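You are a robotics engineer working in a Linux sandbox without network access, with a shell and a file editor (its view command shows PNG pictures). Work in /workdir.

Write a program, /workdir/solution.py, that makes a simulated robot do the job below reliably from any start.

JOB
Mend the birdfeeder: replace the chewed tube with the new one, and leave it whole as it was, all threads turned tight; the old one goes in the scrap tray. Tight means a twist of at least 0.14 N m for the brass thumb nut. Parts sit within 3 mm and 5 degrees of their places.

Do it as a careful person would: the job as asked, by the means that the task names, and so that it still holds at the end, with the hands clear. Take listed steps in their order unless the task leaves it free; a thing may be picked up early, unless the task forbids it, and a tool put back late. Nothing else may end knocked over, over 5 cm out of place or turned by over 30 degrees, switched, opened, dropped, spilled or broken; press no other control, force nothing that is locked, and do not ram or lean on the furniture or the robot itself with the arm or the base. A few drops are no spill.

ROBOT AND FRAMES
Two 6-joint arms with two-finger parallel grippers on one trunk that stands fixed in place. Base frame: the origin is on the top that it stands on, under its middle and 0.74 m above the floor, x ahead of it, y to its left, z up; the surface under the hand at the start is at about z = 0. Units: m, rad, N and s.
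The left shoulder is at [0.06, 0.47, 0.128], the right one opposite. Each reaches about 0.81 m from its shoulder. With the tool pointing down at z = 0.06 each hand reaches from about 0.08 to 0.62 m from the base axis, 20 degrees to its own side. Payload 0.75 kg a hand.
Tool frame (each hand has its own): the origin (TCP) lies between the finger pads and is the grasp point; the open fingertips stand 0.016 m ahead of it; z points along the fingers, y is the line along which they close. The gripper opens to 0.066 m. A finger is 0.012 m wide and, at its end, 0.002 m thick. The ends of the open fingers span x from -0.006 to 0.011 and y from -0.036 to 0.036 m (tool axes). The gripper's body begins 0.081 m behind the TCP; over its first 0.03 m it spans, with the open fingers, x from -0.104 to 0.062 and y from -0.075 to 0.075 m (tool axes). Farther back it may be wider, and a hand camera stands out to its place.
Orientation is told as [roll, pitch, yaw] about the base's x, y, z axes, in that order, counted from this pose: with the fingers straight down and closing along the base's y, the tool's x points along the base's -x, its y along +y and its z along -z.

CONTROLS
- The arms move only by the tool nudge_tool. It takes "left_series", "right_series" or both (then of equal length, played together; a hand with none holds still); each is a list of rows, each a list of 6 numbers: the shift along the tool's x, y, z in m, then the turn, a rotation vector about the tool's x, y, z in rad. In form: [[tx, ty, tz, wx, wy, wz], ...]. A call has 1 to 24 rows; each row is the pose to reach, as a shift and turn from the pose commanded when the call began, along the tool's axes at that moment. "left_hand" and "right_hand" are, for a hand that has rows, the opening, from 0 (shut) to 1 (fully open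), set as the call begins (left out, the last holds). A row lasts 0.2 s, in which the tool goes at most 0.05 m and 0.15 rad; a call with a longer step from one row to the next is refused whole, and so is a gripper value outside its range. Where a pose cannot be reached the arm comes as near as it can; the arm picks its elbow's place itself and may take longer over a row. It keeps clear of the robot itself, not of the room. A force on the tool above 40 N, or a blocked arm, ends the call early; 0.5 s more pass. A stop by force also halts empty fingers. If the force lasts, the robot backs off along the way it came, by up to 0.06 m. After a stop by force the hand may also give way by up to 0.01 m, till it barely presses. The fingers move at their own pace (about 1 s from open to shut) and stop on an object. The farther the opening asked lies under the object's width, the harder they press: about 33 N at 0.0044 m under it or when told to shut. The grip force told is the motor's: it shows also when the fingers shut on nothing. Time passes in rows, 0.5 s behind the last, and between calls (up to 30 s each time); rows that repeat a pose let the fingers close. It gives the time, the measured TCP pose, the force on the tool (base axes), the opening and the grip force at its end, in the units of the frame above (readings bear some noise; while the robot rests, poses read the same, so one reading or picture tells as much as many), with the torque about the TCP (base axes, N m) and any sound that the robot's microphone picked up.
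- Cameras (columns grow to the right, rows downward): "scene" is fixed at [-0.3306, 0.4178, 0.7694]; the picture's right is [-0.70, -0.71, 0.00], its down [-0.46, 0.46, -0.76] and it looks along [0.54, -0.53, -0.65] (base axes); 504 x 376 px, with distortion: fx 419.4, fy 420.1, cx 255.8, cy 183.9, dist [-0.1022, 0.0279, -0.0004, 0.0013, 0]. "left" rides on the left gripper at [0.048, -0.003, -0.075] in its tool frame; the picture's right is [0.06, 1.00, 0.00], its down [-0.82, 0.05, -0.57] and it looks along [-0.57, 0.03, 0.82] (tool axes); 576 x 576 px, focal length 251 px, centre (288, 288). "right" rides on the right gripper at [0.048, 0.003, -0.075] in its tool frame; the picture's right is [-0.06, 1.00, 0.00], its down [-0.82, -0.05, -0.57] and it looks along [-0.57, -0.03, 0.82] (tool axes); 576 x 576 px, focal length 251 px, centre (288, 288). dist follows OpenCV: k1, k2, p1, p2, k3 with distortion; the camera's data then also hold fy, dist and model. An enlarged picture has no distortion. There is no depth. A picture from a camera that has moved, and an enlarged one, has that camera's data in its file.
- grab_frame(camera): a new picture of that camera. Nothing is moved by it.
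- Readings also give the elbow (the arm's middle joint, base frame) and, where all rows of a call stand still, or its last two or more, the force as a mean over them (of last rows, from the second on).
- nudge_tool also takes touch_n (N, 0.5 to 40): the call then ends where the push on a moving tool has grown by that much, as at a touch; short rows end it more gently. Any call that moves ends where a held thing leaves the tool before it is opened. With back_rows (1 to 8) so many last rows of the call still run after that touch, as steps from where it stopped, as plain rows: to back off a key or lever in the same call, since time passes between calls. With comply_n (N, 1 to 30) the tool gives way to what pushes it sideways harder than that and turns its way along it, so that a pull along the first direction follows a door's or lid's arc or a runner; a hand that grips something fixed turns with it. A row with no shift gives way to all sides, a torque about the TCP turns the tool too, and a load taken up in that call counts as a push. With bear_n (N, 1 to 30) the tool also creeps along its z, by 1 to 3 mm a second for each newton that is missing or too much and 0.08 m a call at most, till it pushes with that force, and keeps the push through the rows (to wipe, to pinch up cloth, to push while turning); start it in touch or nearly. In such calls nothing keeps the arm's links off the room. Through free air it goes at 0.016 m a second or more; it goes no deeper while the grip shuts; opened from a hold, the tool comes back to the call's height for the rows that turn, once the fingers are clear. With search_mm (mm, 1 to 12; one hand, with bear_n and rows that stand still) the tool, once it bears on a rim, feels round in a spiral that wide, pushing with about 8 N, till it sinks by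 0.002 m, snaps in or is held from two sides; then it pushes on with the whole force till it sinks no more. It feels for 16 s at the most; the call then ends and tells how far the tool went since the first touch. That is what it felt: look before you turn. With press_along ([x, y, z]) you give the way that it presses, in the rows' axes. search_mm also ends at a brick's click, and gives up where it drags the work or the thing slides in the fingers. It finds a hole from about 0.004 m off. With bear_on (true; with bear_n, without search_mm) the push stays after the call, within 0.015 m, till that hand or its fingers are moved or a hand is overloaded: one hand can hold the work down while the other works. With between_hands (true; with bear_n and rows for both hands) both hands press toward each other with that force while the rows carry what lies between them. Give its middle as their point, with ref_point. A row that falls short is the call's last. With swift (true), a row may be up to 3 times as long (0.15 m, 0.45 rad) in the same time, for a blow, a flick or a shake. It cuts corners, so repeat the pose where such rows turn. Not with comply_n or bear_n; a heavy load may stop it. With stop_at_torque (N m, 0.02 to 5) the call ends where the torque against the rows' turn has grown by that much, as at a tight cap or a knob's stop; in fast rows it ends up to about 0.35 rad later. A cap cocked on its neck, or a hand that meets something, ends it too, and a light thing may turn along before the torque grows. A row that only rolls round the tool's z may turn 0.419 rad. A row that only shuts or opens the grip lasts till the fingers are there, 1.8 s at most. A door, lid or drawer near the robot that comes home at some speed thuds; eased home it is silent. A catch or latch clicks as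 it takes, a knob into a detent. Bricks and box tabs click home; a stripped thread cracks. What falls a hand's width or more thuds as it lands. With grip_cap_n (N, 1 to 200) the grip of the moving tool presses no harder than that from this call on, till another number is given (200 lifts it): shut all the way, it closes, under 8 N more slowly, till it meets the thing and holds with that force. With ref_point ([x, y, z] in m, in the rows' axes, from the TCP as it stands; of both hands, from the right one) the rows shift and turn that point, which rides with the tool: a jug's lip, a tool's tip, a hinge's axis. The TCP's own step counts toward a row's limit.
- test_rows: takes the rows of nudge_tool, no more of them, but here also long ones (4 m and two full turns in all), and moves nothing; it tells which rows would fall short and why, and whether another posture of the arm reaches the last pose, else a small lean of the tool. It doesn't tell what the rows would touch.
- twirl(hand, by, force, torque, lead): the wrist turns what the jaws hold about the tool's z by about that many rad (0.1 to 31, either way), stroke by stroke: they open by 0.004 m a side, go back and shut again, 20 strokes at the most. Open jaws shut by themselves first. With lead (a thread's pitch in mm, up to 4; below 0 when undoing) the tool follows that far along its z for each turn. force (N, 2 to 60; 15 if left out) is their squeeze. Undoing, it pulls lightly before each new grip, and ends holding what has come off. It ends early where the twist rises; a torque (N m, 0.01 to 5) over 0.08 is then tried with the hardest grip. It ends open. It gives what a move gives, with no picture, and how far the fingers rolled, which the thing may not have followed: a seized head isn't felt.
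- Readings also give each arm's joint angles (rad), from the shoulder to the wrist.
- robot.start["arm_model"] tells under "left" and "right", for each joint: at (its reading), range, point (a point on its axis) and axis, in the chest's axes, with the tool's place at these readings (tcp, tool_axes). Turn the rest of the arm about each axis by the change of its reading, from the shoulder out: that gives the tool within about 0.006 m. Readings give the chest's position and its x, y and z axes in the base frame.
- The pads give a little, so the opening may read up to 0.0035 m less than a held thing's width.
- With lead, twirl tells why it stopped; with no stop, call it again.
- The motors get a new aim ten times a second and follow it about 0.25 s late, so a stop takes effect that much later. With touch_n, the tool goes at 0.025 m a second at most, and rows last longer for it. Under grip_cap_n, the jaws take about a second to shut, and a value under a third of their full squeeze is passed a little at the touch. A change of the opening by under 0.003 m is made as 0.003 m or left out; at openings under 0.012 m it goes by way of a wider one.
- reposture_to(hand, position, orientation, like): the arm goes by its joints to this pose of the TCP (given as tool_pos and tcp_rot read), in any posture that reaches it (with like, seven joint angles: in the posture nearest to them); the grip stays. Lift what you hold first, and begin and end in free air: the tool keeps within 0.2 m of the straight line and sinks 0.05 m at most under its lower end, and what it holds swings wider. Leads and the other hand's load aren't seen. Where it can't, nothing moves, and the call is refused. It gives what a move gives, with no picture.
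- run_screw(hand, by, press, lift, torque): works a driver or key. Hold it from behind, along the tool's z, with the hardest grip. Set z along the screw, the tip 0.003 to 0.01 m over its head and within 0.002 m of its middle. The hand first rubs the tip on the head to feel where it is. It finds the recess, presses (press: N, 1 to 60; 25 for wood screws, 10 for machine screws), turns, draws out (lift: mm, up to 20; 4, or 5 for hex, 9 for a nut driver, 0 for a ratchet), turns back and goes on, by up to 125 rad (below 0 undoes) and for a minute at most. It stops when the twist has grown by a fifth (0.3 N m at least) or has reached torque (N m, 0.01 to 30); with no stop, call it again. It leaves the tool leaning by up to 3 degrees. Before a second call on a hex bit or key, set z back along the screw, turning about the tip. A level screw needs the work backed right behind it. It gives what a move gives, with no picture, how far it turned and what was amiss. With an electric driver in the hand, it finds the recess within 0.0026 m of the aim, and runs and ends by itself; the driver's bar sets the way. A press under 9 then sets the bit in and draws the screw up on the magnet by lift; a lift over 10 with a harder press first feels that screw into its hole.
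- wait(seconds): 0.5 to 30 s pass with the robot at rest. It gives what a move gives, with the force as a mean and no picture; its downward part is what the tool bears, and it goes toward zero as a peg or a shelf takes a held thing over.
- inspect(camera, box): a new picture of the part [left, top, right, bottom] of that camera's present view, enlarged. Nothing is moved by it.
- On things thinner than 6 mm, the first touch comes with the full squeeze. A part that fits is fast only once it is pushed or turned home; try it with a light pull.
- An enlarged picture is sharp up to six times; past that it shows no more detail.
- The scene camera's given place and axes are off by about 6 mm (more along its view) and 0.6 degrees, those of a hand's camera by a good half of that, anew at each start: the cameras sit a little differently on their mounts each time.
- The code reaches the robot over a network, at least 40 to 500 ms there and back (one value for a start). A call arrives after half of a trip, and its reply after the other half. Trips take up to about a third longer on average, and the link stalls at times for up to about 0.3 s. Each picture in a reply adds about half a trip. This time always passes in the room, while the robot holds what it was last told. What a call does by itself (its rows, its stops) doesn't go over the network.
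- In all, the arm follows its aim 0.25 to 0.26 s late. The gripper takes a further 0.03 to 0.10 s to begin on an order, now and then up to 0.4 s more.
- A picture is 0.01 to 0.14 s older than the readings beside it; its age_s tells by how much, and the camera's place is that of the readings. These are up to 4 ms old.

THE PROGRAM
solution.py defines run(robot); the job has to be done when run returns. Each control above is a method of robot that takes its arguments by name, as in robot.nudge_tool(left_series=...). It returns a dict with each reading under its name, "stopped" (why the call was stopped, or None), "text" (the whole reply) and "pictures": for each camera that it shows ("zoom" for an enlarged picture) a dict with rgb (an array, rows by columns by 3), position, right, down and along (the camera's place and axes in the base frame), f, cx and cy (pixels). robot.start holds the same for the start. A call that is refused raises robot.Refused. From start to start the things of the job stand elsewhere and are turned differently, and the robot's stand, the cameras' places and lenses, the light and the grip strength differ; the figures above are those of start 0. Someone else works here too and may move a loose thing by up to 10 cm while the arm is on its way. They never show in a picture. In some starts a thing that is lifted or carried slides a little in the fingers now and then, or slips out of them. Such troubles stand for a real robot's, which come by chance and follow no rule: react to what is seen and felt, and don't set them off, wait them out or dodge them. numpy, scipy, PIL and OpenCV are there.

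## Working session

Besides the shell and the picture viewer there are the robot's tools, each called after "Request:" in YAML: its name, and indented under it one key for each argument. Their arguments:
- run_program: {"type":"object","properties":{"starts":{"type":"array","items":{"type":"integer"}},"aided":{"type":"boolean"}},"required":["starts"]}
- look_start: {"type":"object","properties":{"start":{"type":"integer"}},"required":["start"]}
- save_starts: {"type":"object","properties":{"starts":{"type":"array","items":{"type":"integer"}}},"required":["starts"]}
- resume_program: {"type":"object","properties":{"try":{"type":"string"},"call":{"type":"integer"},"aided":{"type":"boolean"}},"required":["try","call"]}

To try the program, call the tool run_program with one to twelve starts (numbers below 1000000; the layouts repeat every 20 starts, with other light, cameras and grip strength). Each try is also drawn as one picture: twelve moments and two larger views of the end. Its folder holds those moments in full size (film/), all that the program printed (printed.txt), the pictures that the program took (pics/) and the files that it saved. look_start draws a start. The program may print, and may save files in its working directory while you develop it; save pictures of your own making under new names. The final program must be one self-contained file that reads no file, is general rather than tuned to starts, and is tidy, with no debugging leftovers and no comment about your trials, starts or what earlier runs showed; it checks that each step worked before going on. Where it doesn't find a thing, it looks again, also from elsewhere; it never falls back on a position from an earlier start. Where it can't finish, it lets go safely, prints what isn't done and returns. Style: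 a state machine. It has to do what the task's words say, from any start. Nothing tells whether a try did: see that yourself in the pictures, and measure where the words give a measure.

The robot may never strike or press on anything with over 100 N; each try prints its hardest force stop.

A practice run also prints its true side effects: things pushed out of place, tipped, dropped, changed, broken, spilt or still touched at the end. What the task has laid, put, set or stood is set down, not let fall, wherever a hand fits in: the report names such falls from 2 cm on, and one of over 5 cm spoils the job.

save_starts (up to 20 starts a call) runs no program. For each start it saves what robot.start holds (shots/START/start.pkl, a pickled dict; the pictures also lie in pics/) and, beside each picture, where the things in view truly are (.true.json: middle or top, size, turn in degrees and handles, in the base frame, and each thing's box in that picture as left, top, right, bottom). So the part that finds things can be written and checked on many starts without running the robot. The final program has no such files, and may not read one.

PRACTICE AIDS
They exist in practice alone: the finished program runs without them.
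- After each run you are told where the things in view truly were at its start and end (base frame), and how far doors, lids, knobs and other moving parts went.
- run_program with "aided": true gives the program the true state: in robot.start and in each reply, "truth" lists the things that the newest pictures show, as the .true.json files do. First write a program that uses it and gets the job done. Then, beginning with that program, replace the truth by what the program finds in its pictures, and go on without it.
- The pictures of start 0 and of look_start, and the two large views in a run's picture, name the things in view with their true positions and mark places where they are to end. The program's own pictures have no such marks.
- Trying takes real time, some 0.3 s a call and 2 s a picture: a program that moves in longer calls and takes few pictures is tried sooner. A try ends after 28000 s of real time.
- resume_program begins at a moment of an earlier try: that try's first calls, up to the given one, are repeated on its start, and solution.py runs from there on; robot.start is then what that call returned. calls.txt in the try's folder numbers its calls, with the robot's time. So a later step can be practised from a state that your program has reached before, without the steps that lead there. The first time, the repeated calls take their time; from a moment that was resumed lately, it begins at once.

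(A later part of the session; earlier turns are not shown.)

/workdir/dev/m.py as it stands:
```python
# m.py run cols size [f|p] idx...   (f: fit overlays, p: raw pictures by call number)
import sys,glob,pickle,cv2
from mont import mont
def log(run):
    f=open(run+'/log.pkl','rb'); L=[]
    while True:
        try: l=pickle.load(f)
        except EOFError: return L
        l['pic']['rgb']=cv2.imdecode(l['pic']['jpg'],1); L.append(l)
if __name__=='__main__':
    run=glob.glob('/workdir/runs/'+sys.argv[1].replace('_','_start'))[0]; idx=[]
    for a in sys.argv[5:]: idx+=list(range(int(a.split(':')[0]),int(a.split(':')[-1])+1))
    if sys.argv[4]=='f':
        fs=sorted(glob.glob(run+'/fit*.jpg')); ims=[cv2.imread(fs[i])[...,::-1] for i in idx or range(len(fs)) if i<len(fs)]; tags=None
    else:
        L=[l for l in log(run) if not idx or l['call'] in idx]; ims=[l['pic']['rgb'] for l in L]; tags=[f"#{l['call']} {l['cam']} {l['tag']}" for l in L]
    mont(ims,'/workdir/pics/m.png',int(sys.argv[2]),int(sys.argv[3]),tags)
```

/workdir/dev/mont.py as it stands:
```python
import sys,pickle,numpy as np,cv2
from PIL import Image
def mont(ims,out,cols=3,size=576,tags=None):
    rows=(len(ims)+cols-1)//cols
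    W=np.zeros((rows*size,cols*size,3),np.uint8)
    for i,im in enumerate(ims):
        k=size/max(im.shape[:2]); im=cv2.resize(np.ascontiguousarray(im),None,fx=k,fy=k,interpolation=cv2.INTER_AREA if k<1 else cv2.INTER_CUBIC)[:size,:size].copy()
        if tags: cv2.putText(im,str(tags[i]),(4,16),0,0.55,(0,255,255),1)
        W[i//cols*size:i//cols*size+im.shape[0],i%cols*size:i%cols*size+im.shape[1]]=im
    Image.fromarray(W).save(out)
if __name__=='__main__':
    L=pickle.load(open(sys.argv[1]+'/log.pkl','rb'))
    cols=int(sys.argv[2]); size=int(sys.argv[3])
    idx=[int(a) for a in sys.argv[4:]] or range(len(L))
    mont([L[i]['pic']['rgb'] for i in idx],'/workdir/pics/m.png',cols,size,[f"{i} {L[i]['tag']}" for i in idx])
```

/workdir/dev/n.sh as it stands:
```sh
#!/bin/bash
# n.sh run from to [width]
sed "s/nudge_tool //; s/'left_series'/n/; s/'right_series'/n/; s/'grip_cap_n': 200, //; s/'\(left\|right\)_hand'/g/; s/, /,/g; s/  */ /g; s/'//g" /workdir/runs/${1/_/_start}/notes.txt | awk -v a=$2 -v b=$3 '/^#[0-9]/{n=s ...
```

Request:
run_program:
  starts: [0,4]
  aided: true

```text
start 0: the program ran to its end; ended at 777 s after 385 calls; force stops 0; side effects: none; picture: runs/013_start0/film.png
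truly, at the start (base frame, m): new tube middle [0.173, 0.26, 0.06], turned -116.0 degrees; feeder roof middle [0.15, 0.03, 0.142], turned -90.0 degrees; brass thumb nut middle [0.15, 0.03, 0.184], turned -90.0 degrees; chewed tube middle [0.15, 0.03, 0.066], turned -90.0 degrees; scrap top [0.15, -0.24, 0.004], turned -90.0 degrees; bird seed carton middle [0.53, 0.4, 0.095], turned -78.0 degrees; feeder dish middle [0.15, 0.03, 0.086], turned -90.0 degrees; feeder leaflet middle [0.462, -0.042, 0.133], turned -73.0 degrees; scrap tray middle [0.15, -0.24, 0.02], turned -90.0 degrees
truly, at the end (base frame, m): new tube middle [0.152, 0.037, 0.066], turned -145.0 degrees; feeder roof middle [0.152, 0.036, 0.142], turned -94.0 degrees; brass thumb nut middle [0.151, 0.036, 0.184], turned 90.0 degrees; chewed tube middle [0.15, -0.239, 0.064], turned -141.0 degrees; scrap top [0.15, -0.24, 0.004], turned -90.0 degrees; bird seed carton middle [0.53, 0.4, 0.095], turned -78.0 degrees; scrap tray middle [0.15, -0.24, 0.02], turned -90.0 degrees
   seat 1.487 0.232 0.087 new:[149, 33, 66] y-149.0 t0
   seat 0.037 0.024 0.072 roof:[148, 33, 142] y-96.0 t0
   seat 1.302 4.527 0.384 nut:[148, 35, 188] y-132.0 t0
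   twists [0.4, 0.34]
   final [ 0.  -0.2  1.1] [0.3 0.1 0.2] [ 0.4 -0.3  0.6]
The feeder is mended.

start 4: the program ran to its end; ended at 0 s after 0 calls; force stops 0; side effects: none; picture: runs/013_start4/film.png
truly, at the start (base frame, m): new tube middle [0.107, -0.271, 0.06], turned 69.0 degrees; feeder roof middle [0.15, -0.03, 0.142], turned 90.0 degrees; brass thumb nut middle [0.15, -0.03, 0.184], turned 90.0 degrees; chewed tube middle [0.15, -0.03, 0.066], turned 90.0 degrees; scrap top [0.15, 0.24, 0.004], turned 90.0 degrees; feeder dish middle [0.15, -0.03, 0.086], turned 90.0 degrees; scrap tray middle [0.15, 0.24, 0.02], turned 90.0 degrees
truly, at the end (base frame, m): new tube middle [0.107, -0.271, 0.06], turned 69.0 degrees; feeder roof middle [0.15, -0.03, 0.142], turned 90.0 degrees; brass thumb nut middle [0.15, -0.03, 0.184], turned 90.0 degrees; chewed tube middle [0.15, -0.03, 0.066], turned 90.0 degrees; scrap top [0.15, 0.24, 0.004], turned 90.0 degrees; feeder dish middle [0.15, -0.03, 0.086], turned 90.0 degrees; scrap tray middle [0.15, 0.24, 0.02], turned 90.0 degrees
SURVEY: the left hand cannot reach its goal
SURVEY: the left hand cannot reach its goal
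SURVEY: the left hand cannot reach its goal
SURVEY: the left hand cannot reach its goal
SURVEY: the left hand cannot reach its goal
SURVEY: the left hand cannot reach its goal
SURVEY: the left hand cannot reach its goal
SURVEY: the left hand cannot reach its goal
SURVEY: the left hand cannot reach its goal
SURVEY: the left hand cannot reach its goal
SURVEY: the left hand cannot reach its goal
SURVEY: the left hand cannot reach its goal
SURVEY: the left hand cannot reach its goal
WITHDRAW: the left hand cannot reach its goal
Not done: the chewed tube is not in its place; the new tube is not in its place; the thumb nut is not tightened
```

View /workdir/runs/013_start0/film.png

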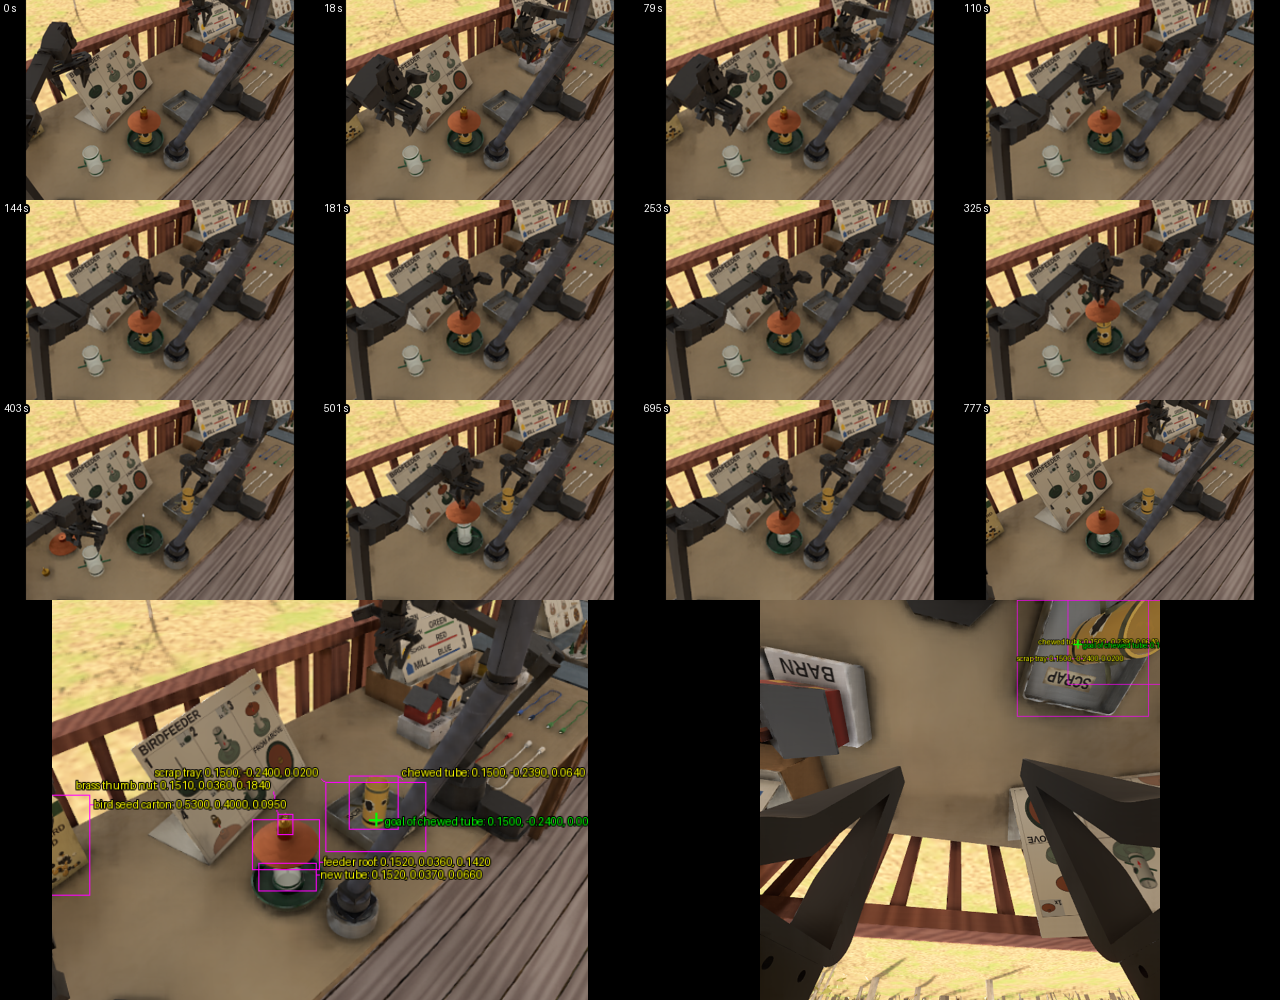

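```bash
cd /workdir/dev; grep -E '^==|risen|above|perches|sighting|text:' /workdir/runs/013_start0/notes.txt | sed 's/  */ /g; s/\. / /g' | cut -c1-190
```

```text
== SURVEY None >None c0 t0 
 sighting dish right 0.779 [130 50 0.]
 sighting tray right 0.845 [ 150 -240 0.]
 sighting new left 0.628 [170 261 0.]
 perches [ 3 2 4 3 2 2 3 2 2 2 3 2 2 4 4 3 3 2 2 3 4 3 4 5 14 17 18 10 4 3.]
== CALIBRATE None >None c27 t17 
== CHOOSE None >None c42 t115 
== REACH nut >None c42 t115 est [140.3 30.2 183.9] y0 t0.1 dish [140.3 30.2] nut:[150, 30, 184] y-90.0 t0 dish:[150, 30, 86] y-90.0 t0
== UNSCREW nut >None c43 t118 est [140.3 30.2 183.9] y0 t0.1 dish [140.3 30.2] nut:[150, 30, 184] y-90.0 t0 dish:[150, 30, 86] y-90.0 t0
 risen -0.065 nut:[150, 30, 184] y-90.0 t0 dish:[150, 30, 86] y-90.0 t0
 risen 0.414 nut:[150, 29, 185] y90.0 t0 dish:[150, 29, 86] y-90.0 t0
 risen 1.029 nut:[150, 31, 185] y-90.0 t0 dish:[150, 31, 86] y-90.0 t0
 risen 1.506 nut:[149, 33, 186] y90.0 t0 dish:[149, 33, 86] y-90.0 t0
 risen 2.098 nut:[149, 33, 186] y-90.0 t0 dish:[149, 33, 86] y-90.0 t0
 risen 2.682 nut:[149, 34, 187] y91.0 t0 dish:[149, 34, 86] y-90.0 t0
 risen 3.183 nut:[148, 34, 187] y-89.0 t0 dish:[148, 34, 86] y-90.0 t0
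 risen 3.738 nut:[148, 34, 188] y90.0 t0 dish:[148, 34, 86] y-90.0 t0
 risen 4.267 nut:[148, 33, 188] y-89.0 t0 dish:[148, 34, 86] y-90.0 t0
 risen 4.276 nut:[148, 34, 188] y91.0 t0 dish:[148, 34, 86] y-90.0 t0
== LIFT nut >None c135 t279 est [138.8 34 188.2] y-0 t0.7 dish [138.7 33.8] nut:[149, 34, 188] y-89.0 t1 dish:[148, 34, 86] y-90.0 t0
== CARRY nut >None c138 t281 est [138.6 33.7 207.1] y0 t0.7 dish [138.6 34.4] nut:[148, 34, 207] y-88.0 t1 dish:[148, 34, 86] y-90.0 t0
== LOWER nut >None c140 t289 est [289.4 409.7 205.1] y-90 t2.1 dish [138.6 34.4] nut:[293, 412, 203] y-179.0 t2 dish:[148, 34, 86] y-90.0 t0
== RELEASE nut >None c143 t295 est [289.8 410.7 19.5] y-90 t0.5 dish [138.6 34.4] nut:[293, 413, 19] y-179.0 t0 dish:[148, 34, 86] y-90.0 t0
== CHOOSE nut >None c147 t300 est [289.6 410.5 20 ] y-89 t0.0 dish [138.6 34.4] nut:[293, 413, 19] y-179.0 t0 dish:[148, 34, 86] y-90.0 t0
== REACH roof >None c147 t300 est [138.6 34.4 142.1] y-0 t0.0 dish [138.6 34.4] roof:[148, 34, 142] y-90.0 t0 dish:[148, 34, 86] y-90.0 t0
== GRASP roof >None c153 t310 est [138.6 33.9 142.1] y0 t0.1 dish [138.6 34.1] roof:[148, 34, 142] y-90.0 t0 dish:[148, 34, 86] y-90.0 t0
== LIFT roof >None c158 t322 est [138.8 33.7 142.1] y0 t0.0 dish [138.7 33.8] roof:[148, 34, 142] y-91.0 t0 dish:[149, 34, 86] y-90.0 t0
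== CARRY roof >None c161 t324 est [138.4 35.5 206.2] y0 t0.2 dish [138.8 34.1] roof:[148, 35, 206] y-97.0 t0 dish:[149, 34, 86] y-90.0 t0
== LOWER roof >None c163 t331 est [370.9 289 207.7] y45 t0.1 dish [138.8 34.1] roof:[376, 293, 207] y-52.0 t0 dish:[149, 34, 86] y-90.0 t0
== RELEASE roof >None c166 t338 est [370.9 288.9 23.2] y45 t0.2 dish [138.8 34.1] roof:[376, 293, 23] y-52.0 t0 dish:[149, 34, 86] y-90.0 t0
== CHOOSE roof >None c170 t343 est [371.1 288.7 23.3] y45 t0.0 dish [138.8 34.1] roof:[376, 292, 23] y-52.0 t0 dish:[149, 34, 86] y-90.0 t0
== REACH old >tray c170 t343 est [138.8 34.1 65.7] y0 t0.0 dish [138.8 34.1] old:[149, 34, 66] y-90.0 t0 dish:[149, 34, 86] y-90.0 t0
 perches [ 3 4 3 3 4 5 5 5 6 8 8 10 9 9 8 10 9 9 10 11 10 9 3 5 5 4 2 2 3 3.]
== GRASP old >tray c178 t358 est [140.2 34.1 65.9] y31 t0.1 dish [140 34.] old:[149, 34, 66] y-90.0 t0 dish:[149, 34, 86] y-90.0 t0
== LIFT old >tray c183 t370 est [139.9 34 66 ] y31 t0.1 dish [139.8 33.9] old:[149, 35, 66] y-90.0 t0 dish:[149, 34, 86] y-90.0 t0
== CARRY old >tray c186 t374 est [140 32.9 248.8] y33 t0.5 dish [139.9 33.8] old:[149, 33, 249] y-90.0 t1 dish:[149, 34, 86] y-90.0 t0
== LOWER old >tray c188 t380 est [ 143.9 -238.2 241.9] y-14 t0.7 dish [139.9 33.8] old:[151, -238, 241] y-142.0 t1 dish:[149, 34, 86] y-90.0 t0
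== RELEASE old >tray c191 t386 est [ 144.1 -238.5 64.5] y-15 t1.2 dish [139.9 33.8] old:[150, -239, 64] y-141.0 t0 dish:[149, 34, 86] y-90.0 t0
== CHOOSE old >tray c195 t391 est [ 144.1 -239.1 64.6] y-12 t0.0 dish [139.9 33.8] old:[150, -239, 64] y-141.0 t0 dish:[149, 34, 86] y-90.0 t0
== REACH new >dish c195 t391 est [166.9 260.5 59.9] y62 t0.0 dish [139.9 33.8] new:[173, 260, 60] y-116.0 t0 dish:[149, 34, 86] y-90.0 t0
 perches [ 1 1 1 2 2 3 2 2 3 3 3 4 3 7 15 20 14 5 3 2 1 1 1 1 1 1 1 1 1 1.]
== GRASP new >dish c201 t404 est [167.5 260.2 60.2] y63 t0.0 dish [139.9 33.9] new:[173, 260, 60] y-116.0 t0 dish:[149, 34, 86] y-90.0 t0
== LIFT new >dish c205 t413 est [167.4 260.5 60.4] y63 t0.0 dish [139.9 33.9] new:[172, 260, 60] y-116.0 t0 dish:[149, 34, 86] y-90.0 t0
== CARRY new >dish c207 t418 est [167.4 259.8 246.5] y64 t0.1 dish [139.9 33.9] new:[173, 260, 246] y-116.0 t0 dish:[149, 34, 86] y-90.0 t0
== LOWER new >dish c210 t422 est [139.6 32.8 242.4] y31 t0.1 dish [139.2 34 ] new:[149, 33, 242] y-149.0 t0 dish:[149, 34, 86] y-90.0 t0
== RELEASE new >dish c219 t434 est [138.4 32.9 66.2] y30 t0.1 dish [138 34.4] new:[149, 33, 66] y-149.0 t0 dish:[149, 34, 86] y-90.0 t0
== CHOOSE new >dish c224 t441 est [138 32.9 66 ] y30 t0.1 dish [137.6 34.1] new:[149, 33, 66] y-149.0 t0 dish:[149, 34, 86] y-90.0 t0
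== REACH roof >dish c224 t441 est [370.5 287.9 23.4] y45 t0.0 dish [137.6 34.1] roof:[376, 292, 23] y-52.0 t0 dish:[149, 34, 86] y-90.0 t0
== GRASP roof >dish c228 t451 est [370.2 287.7 23.4] y45 t0.0 dish [137.6 34.1] roof:[376, 292, 23] y-52.0 t0 dish:[149, 34, 86] y-90.0 t0
== LIFT roof >dish c234 t466 est [370.4 287.9 23.5] y45 t0.0 dish [137.6 34.1] roof:[376, 292, 23] y-52.0 t0 dish:[149, 34, 86] y-90.0 t0
== CARRY roof >dish c236 t471 est [369.5 288.9 209.5] y45 t0.1 dish [137.6 34.1] roof:[375, 293, 209] y-51.0 t0 dish:[149, 34, 86] y-90.0 t0
== LOWER roof >dish c239 t476 est [137.6 32.5 207 ] y-0 t0.2 dish [137.2 34 ] roof:[149, 33, 207] y-97.0 t0 dish:[149, 34, 86] y-90.0 t0
== RELEASE roof >dish c254 t506 est [137.5 33.5 142 ] y0 t0.1 dish [137.5 33.5] roof:[148, 33, 142] y-96.0 t0 dish:[149, 34, 86] y-90.0 t0
== CHOOSE roof >dish c259 t514 est [137.4 33.5 142.2] y0 t0.1 dish [137.5 34.1] roof:[148, 33, 142] y-96.0 t0 dish:[149, 34, 86] y-90.0 t0
== REACH nut >dish c259 t514 est [289.2 410 20.1] y-89 t0.0 dish [137.5 34.1] nut:[293, 413, 19] y-179.0 t0 dish:[149, 34, 86] y-90.0 t0
== GRASP nut >dish c263 t523 est [289.1 410 20.6] y-89 t0.0 dish [137.5 34.2] nut:[293, 413, 19] y-179.0 t0 dish:[149, 34, 86] y-90.0 t0
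== LIFT nut >dish c268 t535 est [289 410.1 20.6] y-89 t0.0 dish [137.5 34.2] nut:[293, 413, 19] y-179.0 t0 dish:[149, 34, 86] y-90.0 t0
== CARRY nut >dish c270 t540 est [288.4 411.1 204.5] y-89 t0.9 dish [137.5 34.2] nut:[292, 413, 203] y-178.0 t0 dish:[149, 34, 86] y-90.0 t0
== LOWER nut >dish c273 t545 est [135.7 32.1 204.5] y-45 t1.4 dish [137.4 34.5] nut:[147, 32, 204] y-134.0 t1 dish:[149, 34, 86] y-90.0 t0
== SCREW_ON nut >dish c285 t575 est [137.4 34.3 187.8] y-165 t0.5 dish [137.8 35.9] nut:[148, 34, 188] y108.0 t0 dish:[148, 34, 86] y-90.0 t0
 above 4.193 nut:[148, 35, 188] y108.0 t0 dish:[148, 35, 86] y-90.0 t0
 above 3.658 nut:[148, 37, 187] y-72.0 t0 dish:[148, 37, 86] y-89.0 t0
 above 3.110 nut:[149, 35, 187] y109.0 t0 dish:[149, 35, 86] y-90.0 t0
 above 2.608 nut:[150, 34, 186] y-70.0 t0 dish:[150, 34, 86] y-92.0 t0
 above 2.063 nut:[150, 34, 186] y111.0 t0 dish:[150, 34, 86] y-92.0 t0
 above 1.556 nut:[150, 35, 185] y-69.0 t0 dish:[150, 35, 86] y-92.0 t0
 above 1.058 nut:[150, 35, 185] y111.0 t0 dish:[150, 35, 86] y-92.0 t0
 above 0.479 nut:[150, 35, 184] y-68.0 t0 dish:[150, 35, 86] y-93.0 t0
 above -0.092 nut:[151, 34, 184] y111.0 t0 dish:[151, 34, 86] y-93.0 t0
 text: stopped in row 3 (left hand): the torque grew by the amount asked; the commanded pose is now the measured one
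== TIGHTEN nut >dish c365 t732 est [140.2 33.9 183.9] y-165 t0.9 dish [140.7 35.2] nut:[152, 36, 186] y94.0 t0 dish:[151, 36, 88] y-88.0 t0
== INSPECT nut >dish c379 t758 est [140.2 36.2 183.8] y-165 t0.8 dish [140.7 37.6] nut:[151, 36, 184] y90.0 t0 dish:[151, 36, 86] y-88.0 t0
== WITHDRAW nut >dish c383 t765 est [141.1 35.9 183.7] y-165 t0.6 dish [140.9 36.3] nut:[151, 36, 184] y90.0 t0 dish:[151, 36, 86] y-88.0 t0
```

```bash
cd /workdir/dev; grep match /workdir/runs/013_start0/notes.txt | grep -v -E 'UNSCREW|SCREW_ON' | sed 's/ *match //; s/left/L/; s/right/R/; s/0\././g' | awk '{printf "%s | ",$0}' | cut -c1-6000
```

```text
L 0 #3 SURVEY None left:1.00 | R 1 #4 SURVEY None right:.96 | R 2 #13 SURVEY None dish:.99 old:.69 roof:.92 nut:.98 | L 3 #15 SURVEY None dish:.98 old:.66 roof:.86 nut:.98 | R 4 #17 SURVEY None dish:.98 old:.66 roof:.93 nut:.96 | scene 5 #19 SURVEY None dish:.97 old:.73 roof:.95 nut:.88 | R 6 #23 SURVEY None tray:1.00 | L 7 #27 SURVEY None new:.85 | R 8 #29 CALIBRATE None dish:.96 old:.84 roof:.97 nut:.98 | R 9 #31 CALIBRATE None dish:.90 old:.62 roof:.82 nut:.68 | L 10 #33 CALIBRATE None dish:.95 old:.81 roof:1.00 nut:.96 | L 11 #35 CALIBRATE None dish:.94 old:.67 roof:.78 nut:.44 | L 12 #35 CALIBRATE None dish:.95 old:.64 roof:.78 | L 13 #38 CALIBRATE None roof:.99 nut:.92 dish:.69 | L 14 #40 CALIBRATE None roof:.97 nut:.90 dish:.69 | L 15 #42 CALIBRATE None roof:.98 nut:.78 dish:.75 | L 76 #137 LIFT nut nut:.88 dish:.00 old:.00 roof:.94 | L 77 #137 LIFT nut nut:.88 old:.00 roof:.94 | L 78 #137 LIFT nut nut:.88 roof:.94 | R 79 #138 LIFT nut nut:.76 dish:.50 old:.00 roof:.97 | R 80 #138 LIFT nut nut:.76 dish:.50 roof:.97 | L 81 #140 CARRY nut nut:.74 | L 82 #142 LOWER nut nut:.73 | L 83 #147 RELEASE nut nut:.76 | L 84 #149 REACH roof roof:.97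 dish:1.00 old:.00 | L 85 #149 REACH roof roof:.97 dish:1.00 | R 86 #150 REACH roof roof:.84 dish:1.00 old:.32 | R 87 #150 REACH roof roof:.84 dish:1.00 | L 88 #152 REACH roof roof:.98 dish:.50 old:.00 | L 89 #152 REACH roof roof:.98 dish:.50 | R 90 #153 REACH roof roof:.86 dish:1.00 old:.34 | R 91 #153 REACH roof roof:.86 dish:1.00 | L 92 #156 GRASP roof roof:.95 dish:.50 old:.00 | L 93 #156 GRASP roof roof:.95 dish:.38 | L 94 #156 GRASP roof roof:.96 | R 95 #157 GRASP roof roof:.82 dish:.97 old:.33 | R 96 #157 GRASP roof roof:.82 dish:.97 | L 97 #160 LIFT roof roof:.99 dish:.00 old:.00 | L 98 #160 LIFT roof roof:.99 old:.00 | L 99 #160 LIFT roof roof:.99 | R 100 #161 LIFT roof roof:.79 dish:.88 old:.95 | L 101 #163 CARRY roof roof:1.00 | L 102 #165 LOWER roof roof:.99 | L 103 #170 RELEASE roof roof:1.00 | R 104 #173 REACH old old:.80 dish:.94 | L 105 #174 REACH old old:.70 dish:.98 | R 106 #177 REACH old old:.82 dish:.97 | L 107 #178 REACH old old:.71 dish:.98 | R 108 #181 GRASP old old:.82 dish:.97 | L 109 #182 GRASP old old:.70 dish:.98 | R 110 #185 LIFT old old:.75 dish:.78 | L 111 #186 LIFT old old:.80 dish:.69 | R 112 #188 CARRY old old:.75 | R 113 #190 LOWER old old:.76 | R 114 #195 RELEASE old old:.83 | L 115 #198 REACH new new:.98 | L 116 #201 REACH new new:.97 | L 117 #204 GRASP new new:.97 | L 118 #207 LIFT new new:.98 | L 119 #209 CARRY new new:.98 dish:.95 | R 120 #210 CARRY new new:.82 dish:.88 | L 121 #212 LOWER new new:.98 dish:.96 | R 122 #213 LOWER new new:.74 dish:1.00 | L 123 #215 LOWER new new:.93 dish:.98 | R 124 #216 LOWER new new:.92 dish:1.00 | L 125 #218 LOWER new new:.95 dish:1.00 | R 126 #219 LOWER new new:.95 dish:.99 | L 127 #223 RELEASE new new:.95 dish:.99 | R 128 #224 RELEASE new new:.97 dish:1.00 | L 129 #226 REACH roof roof:.96 | L 130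 #228 REACH roof roof:.98 | L 131 #231 GRASP roof roof:.95 | L 132 #236 LIFT roof roof:1.00 | L 133 #238 CARRY roof roof:1.00 dish:.00 new:.00 | L 134 #238 CARRY roof roof:1.00 new:.00 | L 135 #238 CARRY roof roof:1.00 | R 136 #239 CARRY roof roof:.79 dish:.94 new:.97 | L 137 #241 LOWER roof roof:1.00 dish:.00 new:.00 | L 138 #241 LOWER roof roof:1.00 new:.00 | L 139 #241 LOWER roof roof:1.00 | R 140 #242 LOWER roof roof:.78 dish:.81 new:.98 | L 141 #246 LOWER roof roof:1.00 dish:.00 new:.00 | L 142 #246 LOWER roof roof:1.00 new:.00 | L 143 #246 LOWER roof roof:1.00 | R 144 #247 LOWER roof roof:.78 dish:.44 new:.98 | R 145 #247 LOWER roof roof:.78 new:.98 | L 146 #250 LOWER roof roof:1.00 dish:.00 new:.00 | L 147 #250 LOWER roof roof:1.00 new:.00 | L 148 #250 LOWER roof roof:1.00 | R 149 #251 LOWER roof roof:.80 dish:.62 new:.98 | L 150 #253 LOWER roof roof:1.00 dish:.50 new:.00 | L 151 #253 LOWER roof roof:1.00 dish:.50 | R 152 #254 LOWER roof roof:.78 dish:1.00 new:.90 | L 153 #258 RELEASE roof roof:.97 dish:.69 new:.00 | L 154 #258 RELEASE roof roof:.97 dish:.69 | R 155 #259 RELEASE roof roof:.85 dish:1.00 new:.90 | L 156 #261 REACH nut nut:.80 | L 157 #263 REACH nut nut:.83 | L 158 #267 GRASP nut nut:.75 | L 159 #270 LIFT nut nut:.68 | L 160 #272 CARRY nut nut:.80 dish:.00 roof:.95 new:.00 | L 161 #272 CARRY nut nut:.82 roof:.95 new:.00 | L 162 #272 CARRY nut nut:.79 roof:.95 | R 163 #273 CARRY nut nut:.53 dish:.50 roof:.93 new:.00 | R 164 #273 CARRY nut nut:.53 dish:.50 roof:.93 | L 165 #278 LOWER nut nut:.76 dish:.00 roof:.91 new:.00 | L 166 #278 LOWER nut nut:.78 roof:.91 new:.00 | L 167 #278 LOWER nut nut:.75 roof:.91 | R 168 #279 LOWER nut nut:.47 dish:.44 roof:.78 new:.00 | R 169 #279 LOWER nut nut:.48 dish:.44 roof:.78 | R 170 #279 LOWER nut nut:.47 roof:.78 |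 L 171 #281 LOWER nut nut:.73 dish:.00 roof:.96 new:.00 | L 172 #281 LOWER nut nut:.70 roof:.96 new:.00 | L 173 #281 LOWER nut nut:.73 roof:.96 | R 174 #282 LOWER nut nut:.49 dish:.00 roof:.78 new:.00 | R 175 #282 LOWER nut nut:.50 roof:.78 new:.00 | R 176 #282 LOWER nut nut:.50 roof:.78 | L 231 #368 TIGHTEN nut nut:.72 dish:.00 roof:.94 new:.00 | L 232 #368 TIGHTEN nut nut:.72 roof:.94 new:.00 | L 233 #368 TIGHTEN nut nut:.72 roof:.94 | R 234 #369 TIGHTEN nut nut:.63 dish:.00 roof:.81 new:.00 | R 235 #369 TIGHTEN nut nut:.63 roof:.81 new:.00 | R 236 #369 TIGHTEN nut nut:.63 roof:.81 | L 237 #382 INSPECT nut dish:.92 roof:.79 nut:.62 new:.88 | R 238 #383 INSPECT nut dish:.90 roof:.85 nut:.65 new:.72 | 
```

```bash
cd /workdir/dev; python3 m.py 013_0 4 500 f 11 104 105 108 83 157 167 170 176 233 236 145
```

```text
(no output)
```

View /workdir/pics/m.png

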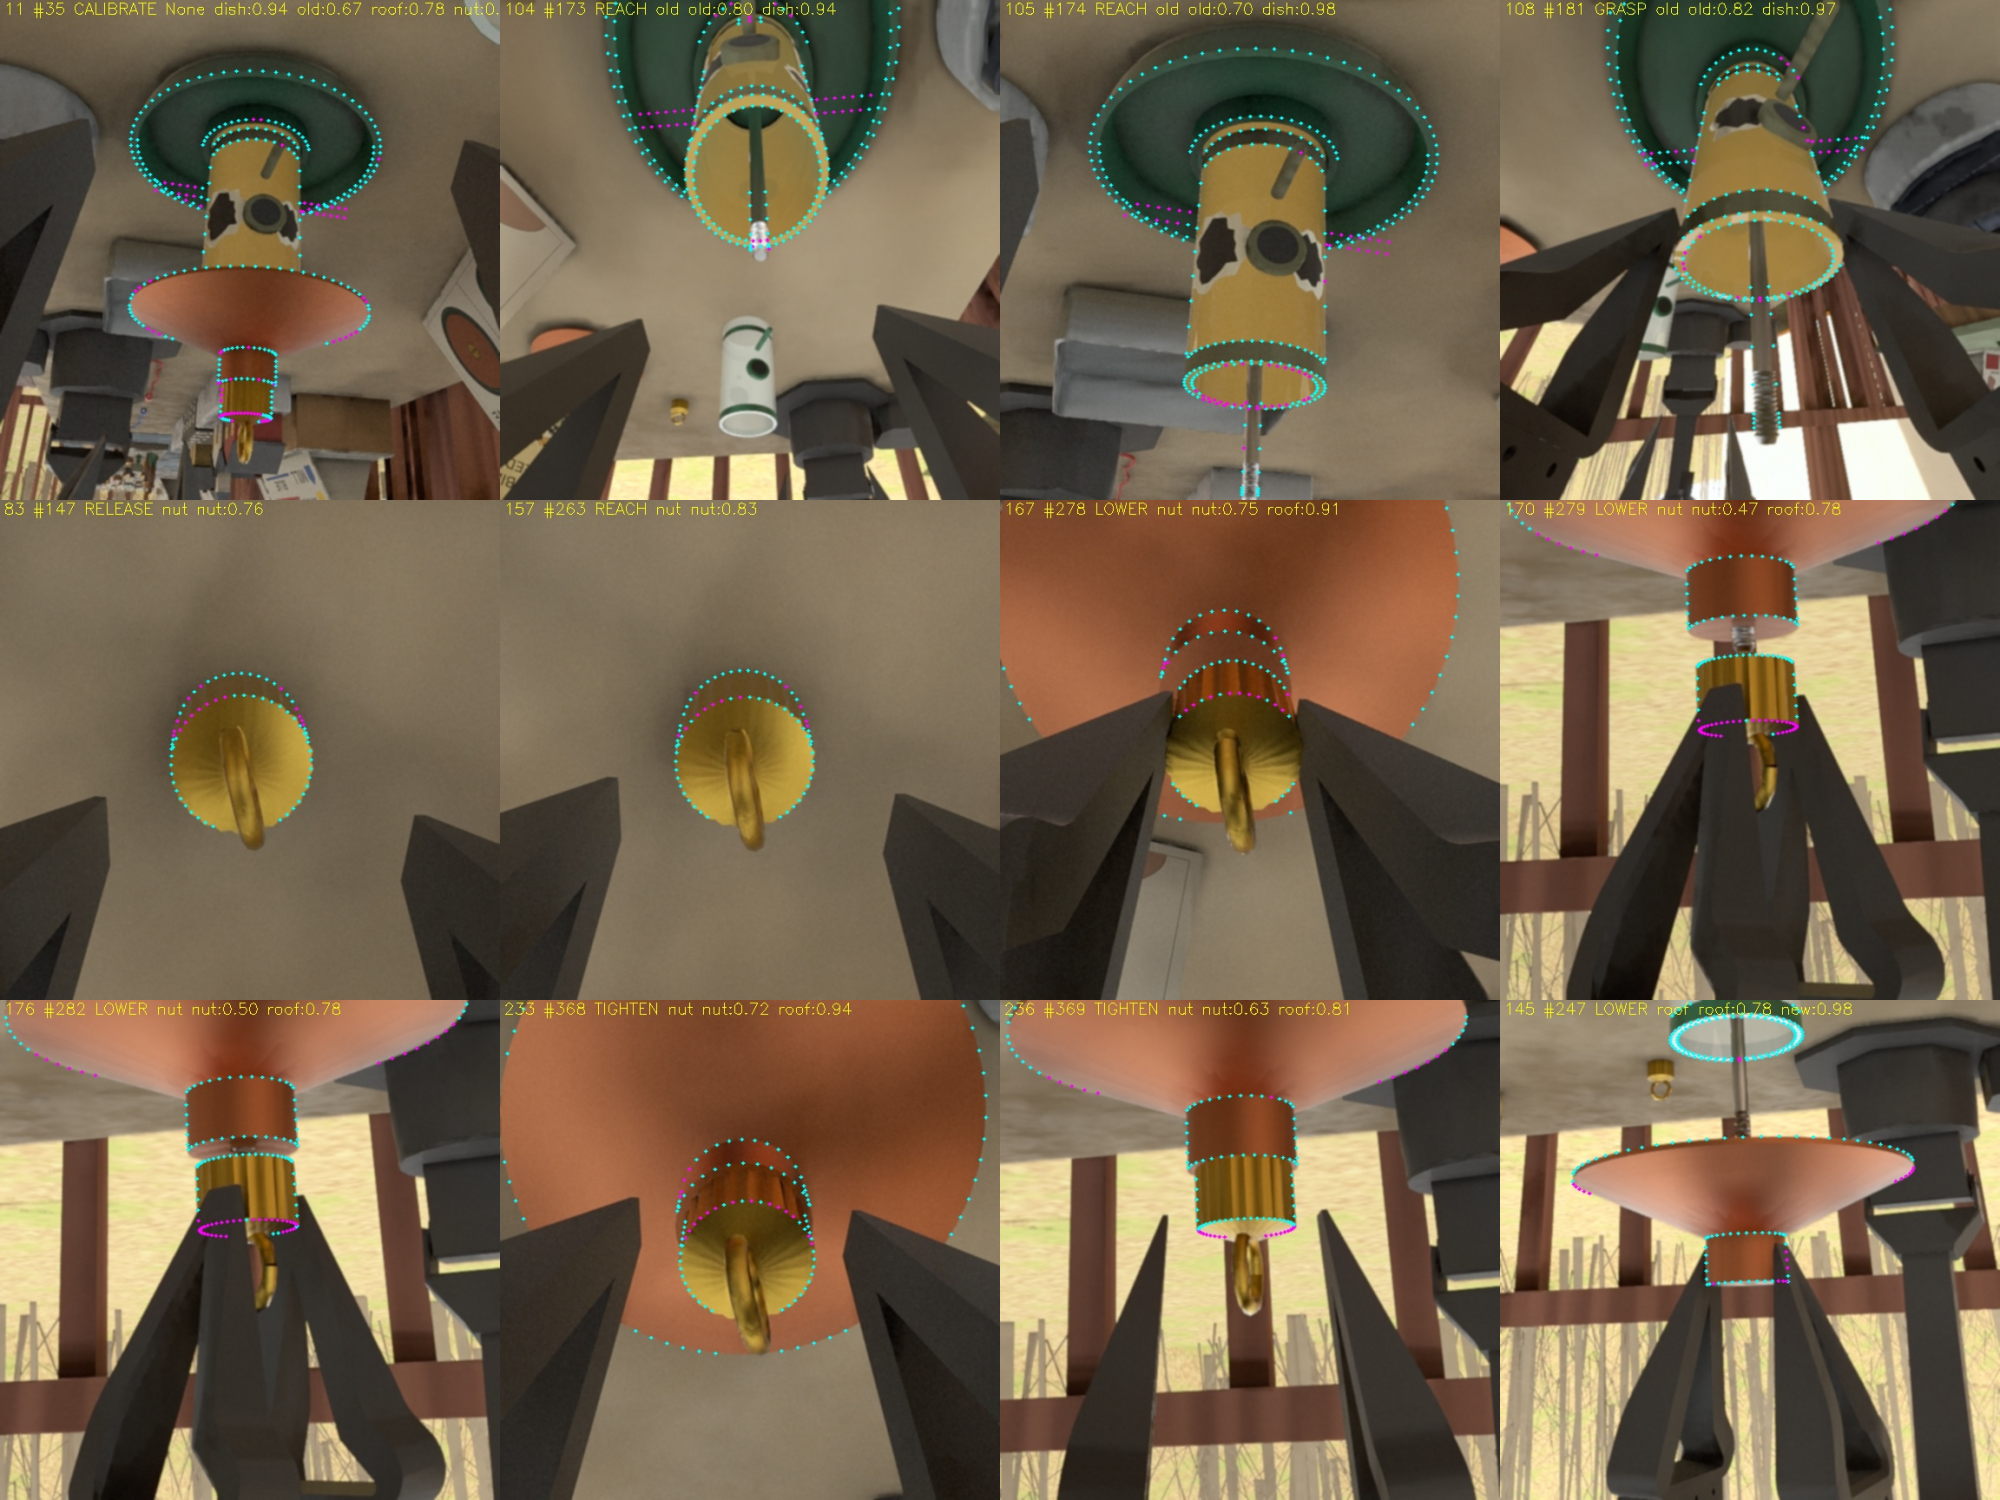

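```bash
cd /workdir/dev; ./n.sh 013_0 239 254 130 | grep -v -E 'match|inspect'; echo; ./n.sh 013_0 273 296 130 | grep -v -E 'match|inspect'; echo;  ./n.sh 013_0 352 379 130 | grep -v -E 'match|inspect'
```

```text
== LOWER roof >dish c239 t476 est [137.6 32.5 207. ] y-0 t0.2 dish [137.2 34. ] roof:[149,33,207] y-97.0 t0 dish:[149,34,86] y-90.
 miss [ 0.4 -1.5 9.1]
#240 t480.6 left {n: 11} p [137.4 31.9 224.6] roll 0.074 F [-0.7,5.0,-5.6] T [-0.14,-0.02,0.02] gap 27.0 32.500 
 miss [-0.7 1.2 -0.1]
 miss [-0.4 2. 0.3]
#243 t485.8 left {n: 11} p [138.6 28.6 223.2] roll 0.069 F [1.6,-4.2,-0.3] T [0.13,-0.01,0.02] gap 27.0 32.700 
 miss [ 0.9 -0.8 -1.2]
#244 t488.9 left {n: 11} p [136.7 31.7 225.1] roll 0.070 F [-2.2,3.5,-4.7] T [-0.17,0.0,-0.02] gap 27.0 32.600 
 miss [-1.3 1.7 0.7]
#245 t492.0 left {n: 11} p [139.1 28.8 224.7] roll 0.070 F [-0.1,-2.6,-0.9] T [-0.17,-0.06,0.0] gap 27.0 32.900 
 miss [ 1.2 -1. 0.4]
 miss [ 0.9 -1.2 0.2]
#248 t497.2 left {n: 11} p [137.7 29.8 222.1] roll 0.074 F [1.6,-3.0,0.1] T [0.14,0.01,0.0] gap 27.0 33.100 
 miss [-0.3 0. -2.4]
#249 t500.4 left {n: 11} p [138.6 30.2 225.1] roll 0.071 F [-0.1,-2.7,-1.1] T [0.09,-0.01,0.01] gap 27.0 32.600 
 miss [0.6 0.1 0.5]
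#252 t506.3 left {n: 15} p [138.2 30.2 168.8] roll 0.075 F [0.2,-1.1,7.8] T [0.45,0.09,-0.01] gap 27.0 33.400 
 seat 0.037 0.024 0.072 roof:[148,33,142] y-96.0 t0
== RELEASE roof >dish c254 t506 est [137.5 33.5 142. ] y0 t0.1 dish [137.5 33.5] roof:[148,33,142] y-96.0 t0 dish:[149,34,86] y-90

== LOWER nut >dish c273 t545 est [135.7 32.1 204.5] y-45 t1.4 dish [137.4 34.5] nut:[147,32,204] y-134.0 t1 dish:[149,34,86] y-90.
 miss [-1.6 -1.9 10.6]
#274 t550.8 left {n: 11} p [137.5 35. 199.4] roll 1.905 F [-0.4,3.1,-4.2] T [-0.15,-0.03,0.0] gap 24.5 33.200 
 miss [0.3 0.4 1.4]
#275 t553.9 left {n: 11} p [136.8 35.7 196.4] roll 1.903 F [-1.1,0.8,-1.7] T [0.02,0.03,0.02] gap 24.5 33.000 
 miss [-0.4 1.2 -1.6]
#276 t557.0 left {n: 11} p [137.7 33.1 198.9] roll 1.903 F [1.7,-4.3,0.2] T [-0.02,-0.01,0.01] gap 24.5 32.800 
 miss [ 0.6 -1.5 0.9]
#277 t560.2 left {n: 11} p [137.4 35.3 197.9] roll 1.903 F [0.1,0.0,-2.7] T [-0.15,-0.03,0.0] gap 24.5 33.000 
 miss [ 0.2 0.8 -0.1]
 miss [ 0.1 0.7 -0.2]
#280 t564.6 left {n: 5} p [136.9 34.8 193.4] roll 1.904 F [3.4,-11.4,5.6] T [0.37,0.09,-0.01] gap 24.5 33.200 
 seat 1.302 4.527 0.384 nut:[148,35,188] y-132.0 t0
#283 t571.6 left {n: 17} p [137.4 34.5 192.8] roll 0.509 F [-1.4,9.7,-3.0] T [-0.29,0.11,0.04] gap 24.5 32.200 
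#284 t574.2 left {n: 8} p [137.5 34.3 192.6] roll -0.185 F [-1.5,8.0,-2.3] T [-0.26,0.02,0.03] gap 24.5 33.400 
#285 t575.3 left {n: 1} p [137.6 34.4 192.7] roll -0.189 F [-0.2,3.1,-9.5] T [-0.28,-0.06,0.04] gap 24.5 33.100 
== SCREW_ON nut >dish c285 t575 est [137.4 34.3 187.8] y-165 t0.5 dish [137.8 35.9] nut:[148,34,188] y108.0 t0 dish:[148,34,86] y-
#286 t576.8 left {g: 0.606,n: 2} p [137.6 34.7 194.3] roll -0.191 F [-1.2,3.7,-3.2] T [-0.15,-0.01,-0.01] gap 40.3 0.000 
#287 t579.2 left {n: 8} p [137.9 33.3 194.5] roll 2.658 F [2.4,-6.2,3.0] T [0.16,0.04,0.01] gap 40.3 0.100 
 miss [ 0.7 -1. 2.9]
#290 t584.6 left {n: 11} p [136.8 35.3 191.3] roll 2.661 F [0.4,-4.2,0.4] T [0.08,0.04,0.0] gap 40.3 0.000 
 miss [-0.4 1. -0.4]
#291 t586.4 left {g: 0.0,n: 2} p [137.5 35.6 191.1] roll 2.661 F [1.1,-4.9,-0.7] T [0.18,0.06,0.02] gap 24.8 33.000 
 above 4.193 nut:[148,35,188] y108.0 t0 dish:[148,35,86] y-90.0 t0
#292 t587.5 left {n: 1} p [137.4 35.6 190.9] roll 2.661 F [1.8,-7.2,10.1] T [0.35,0.11,-0.01] gap 24.8 32.800 
#293 t591.4 left {stop_at_torque: 0.08,n: 13} p [137.4 35.8 190.5] roll -0.464 F [1.5,-1.7,1.6] T [0.06,0.18,-0.01] gap 24.8 32.40
#294 t592.5 left {n: 1} p [137.3 36.3 190.5] roll -0.469 F [-0.6,0.9,-1.1] T [0.02,0.1,0.08] gap 24.8 32.800 
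#295 t593.9 left {g: 0.606,n: 2} p [137.2 36.3 190.8] roll -0.472 F [0.1,2.6,-2.0] T [-0.19,-0.03,0.04] gap 40.0 0.100 
#296 t596.5 left {n: 8} p [136.8 35.6 191.6] roll 2.654 F [0.4,0.5,-2.1] T [-0.16,-0.09,-0.01] gap 40.0 0.000 

 miss [ 0.3 -0.5 -0.9]
#353 t711.6 left {g: 0.0,n: 2} p [139.2 34.3 187. ] roll 2.664 F [1.6,-4.8,2.2] T [0.23,0.12,-0.04] gap 24.8 33.400 
 above 0.479 nut:[150,35,184] y-68.0 t0 dish:[150,35,86] y-93.0 t0
#354 t713.0 left {n: 2} p [139.2 34.4 186.7] roll 2.666 F [0.4,-2.3,20.3] T [0.31,0.03,0.03] gap 24.8 32.500 
#355 t716.5 left {stop_at_torque: 0.08,n: 13} p [140.3 35.6 185.4] roll -0.463 F [0.5,4.5,9.8] T [0.15,0.23,0.06] gap 24.8 32.800 
#356 t717.6 left {n: 1} p [140.1 35.6 185.6] roll -0.467 F [0.1,3.5,-0.2] T [-0.02,0.05,0.08] gap 24.8 32.900 
#357 t719.1 left {g: 0.606,n: 2} p [140. 35.4 185.8] roll -0.470 F [0.6,1.5,-2.6] T [-0.03,-0.05,0.04] gap 39.6 0.000 
#358 t721.6 left {n: 8} p [139.7 35.3 186.3] roll 2.654 F [1.5,-2.9,0.0] T [0.01,0.06,-0.01] gap 39.6 0.100 
 miss [-0.5 1.4 -1.1]
#361 t727.0 left {n: 11} p [139.3 33.8 186.9] roll 2.664 F [-1.7,1.7,-2.0] T [0.02,-0.05,0.02] gap 39.6 0.100 
 miss [-0.8 -0. -0.4]
#362 t728.4 left {g: 0.0,n: 2} p [139.7 33.8 187.1] roll 2.664 F [-1.2,2.9,-0.9] T [-0.15,-0.12,0.06] gap 24.8 32.900 
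 above -0.092 nut:[151,34,184] y111.0 t0 dish:[151,34,86] y-93.0 t0
#363 t729.7 left {n: 2} p [139.8 33.9 186.9] roll 2.663 F [0.0,-3.0,18.2] T [0.25,0.01,0.03] gap 24.8 32.900 
#364 t731.3 left {stop_at_torque: 0.08,n: 13} p [139.3 33.6 186.8] roll 2.357 F [0.4,-0.7,0.3] T [-0.12,0.0,-0.24] gap 24.8 33.200
 text: stopped in row 3 (left hand): the torque grew by the amount asked; the commanded pose is now the measured one
#365 t732.4 left {n: 1} p [140.1 35. 188.9] roll 2.362 F [-1.3,2.5,-11.6] T [-0.12,0.01,-0.06] gap 24.8 33.000 
== TIGHTEN nut >dish c365 t732 est [140.2 33.9 183.9] y-165 t0.9 dish [140.7 35.2] nut:[152,36,186] y94.0 t0 dish:[151,36,88] y-88
#366 t734.1 left {g: 0.606,n: 2} p [140.4 34.1 193.3] roll 2.368 F [-0.7,-0.4,-4.2] T [-0.09,-0.01,-0.02] gap 39.6 0.000 
#367 t735.2 left {n: 1} p [140.2 33.8 194.2] roll 2.664 F [1.0,-0.7,-2.7] T [-0.08,-0.06,0.01] gap 39.6 0.200 
 miss [ 0. -2.3 6.9]
#370 t740.5 left {n: 11} p [139.4 37.2 195.3] roll 2.665 F [-0.3,2.3,-1.9] T [0.06,-0.01,0.03] gap 39.6 0.100 
 miss [-0.7 1.1 7.9]
#371 t743.6 left {n: 11} p [140.1 34.4 186.1] roll 2.654 F [-0.2,-1.4,-1.2] T [-0.06,0.05,0.02] gap 39.6 0.100 
 miss [-0.1 -1.7 -1.2]
#372 t746.9 left {n: 11} p [140.5 37.3 187.9] roll 2.651 F [-1.0,1.3,-2.3] T [-0.03,0.02,0.02] gap 39.6 0.100 
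 miss [0.3 1.2 0.6]
#373 t748.6 left {g: 0.0,n: 2} p [140.4 37.2 188.1] roll 2.650 F [-1.5,2.4,0.2] T [-0.12,-0.01,0.03] gap 24.5 33.000 
#374 t750.1 left {n: 3} p [140.5 37.2 187.8] roll 2.653 F [0.1,0.4,21.2] T [0.3,0.08,0.05] gap 24.5 33.600 
#375 t751.3 left {n: 1} p [140.5 37.1 187.6] roll 2.621 F [-0.3,-1.2,19.8] T [0.25,0.02,0.4] gap 24.5 33.200 
#376 t752.4 left {n: 1} p [140.6 37.1 187.4] roll 2.564 F [-1.3,-1.2,17.7] T [0.25,0.09,0.34] gap 24.5 32.800 
 twists [0.4,0.34]
#377 t753.5 left {n: 1} p [140.6 37. 187.5] roll 2.546 F [-0.2,-1.4,0.5] T [0.02,-0.05,0.2] gap 24.5 33.000 
#378 t755.0 left {g: 0.606,n: 2} p [140.6 37.1 187.6] roll 2.541 F [1.0,-3.1,-0.1] T [0.02,-0.01,0.03] gap 40.3 0.000 
#379 t757.5 left {n: 8} p [140.9 37.4 237.5] roll 2.533 F [0.1,-1.1,-0.7] T [0.0,-0.01,0.01] gap 40.3 0.000 
== INSPECT nut >dish c379 t758 est [140.2 36.2 183.8] y-165 t0.8 dish [140.7 37.6] nut:[151,36,184] y90.0 t0 dish:[151,36,86] y-88
```

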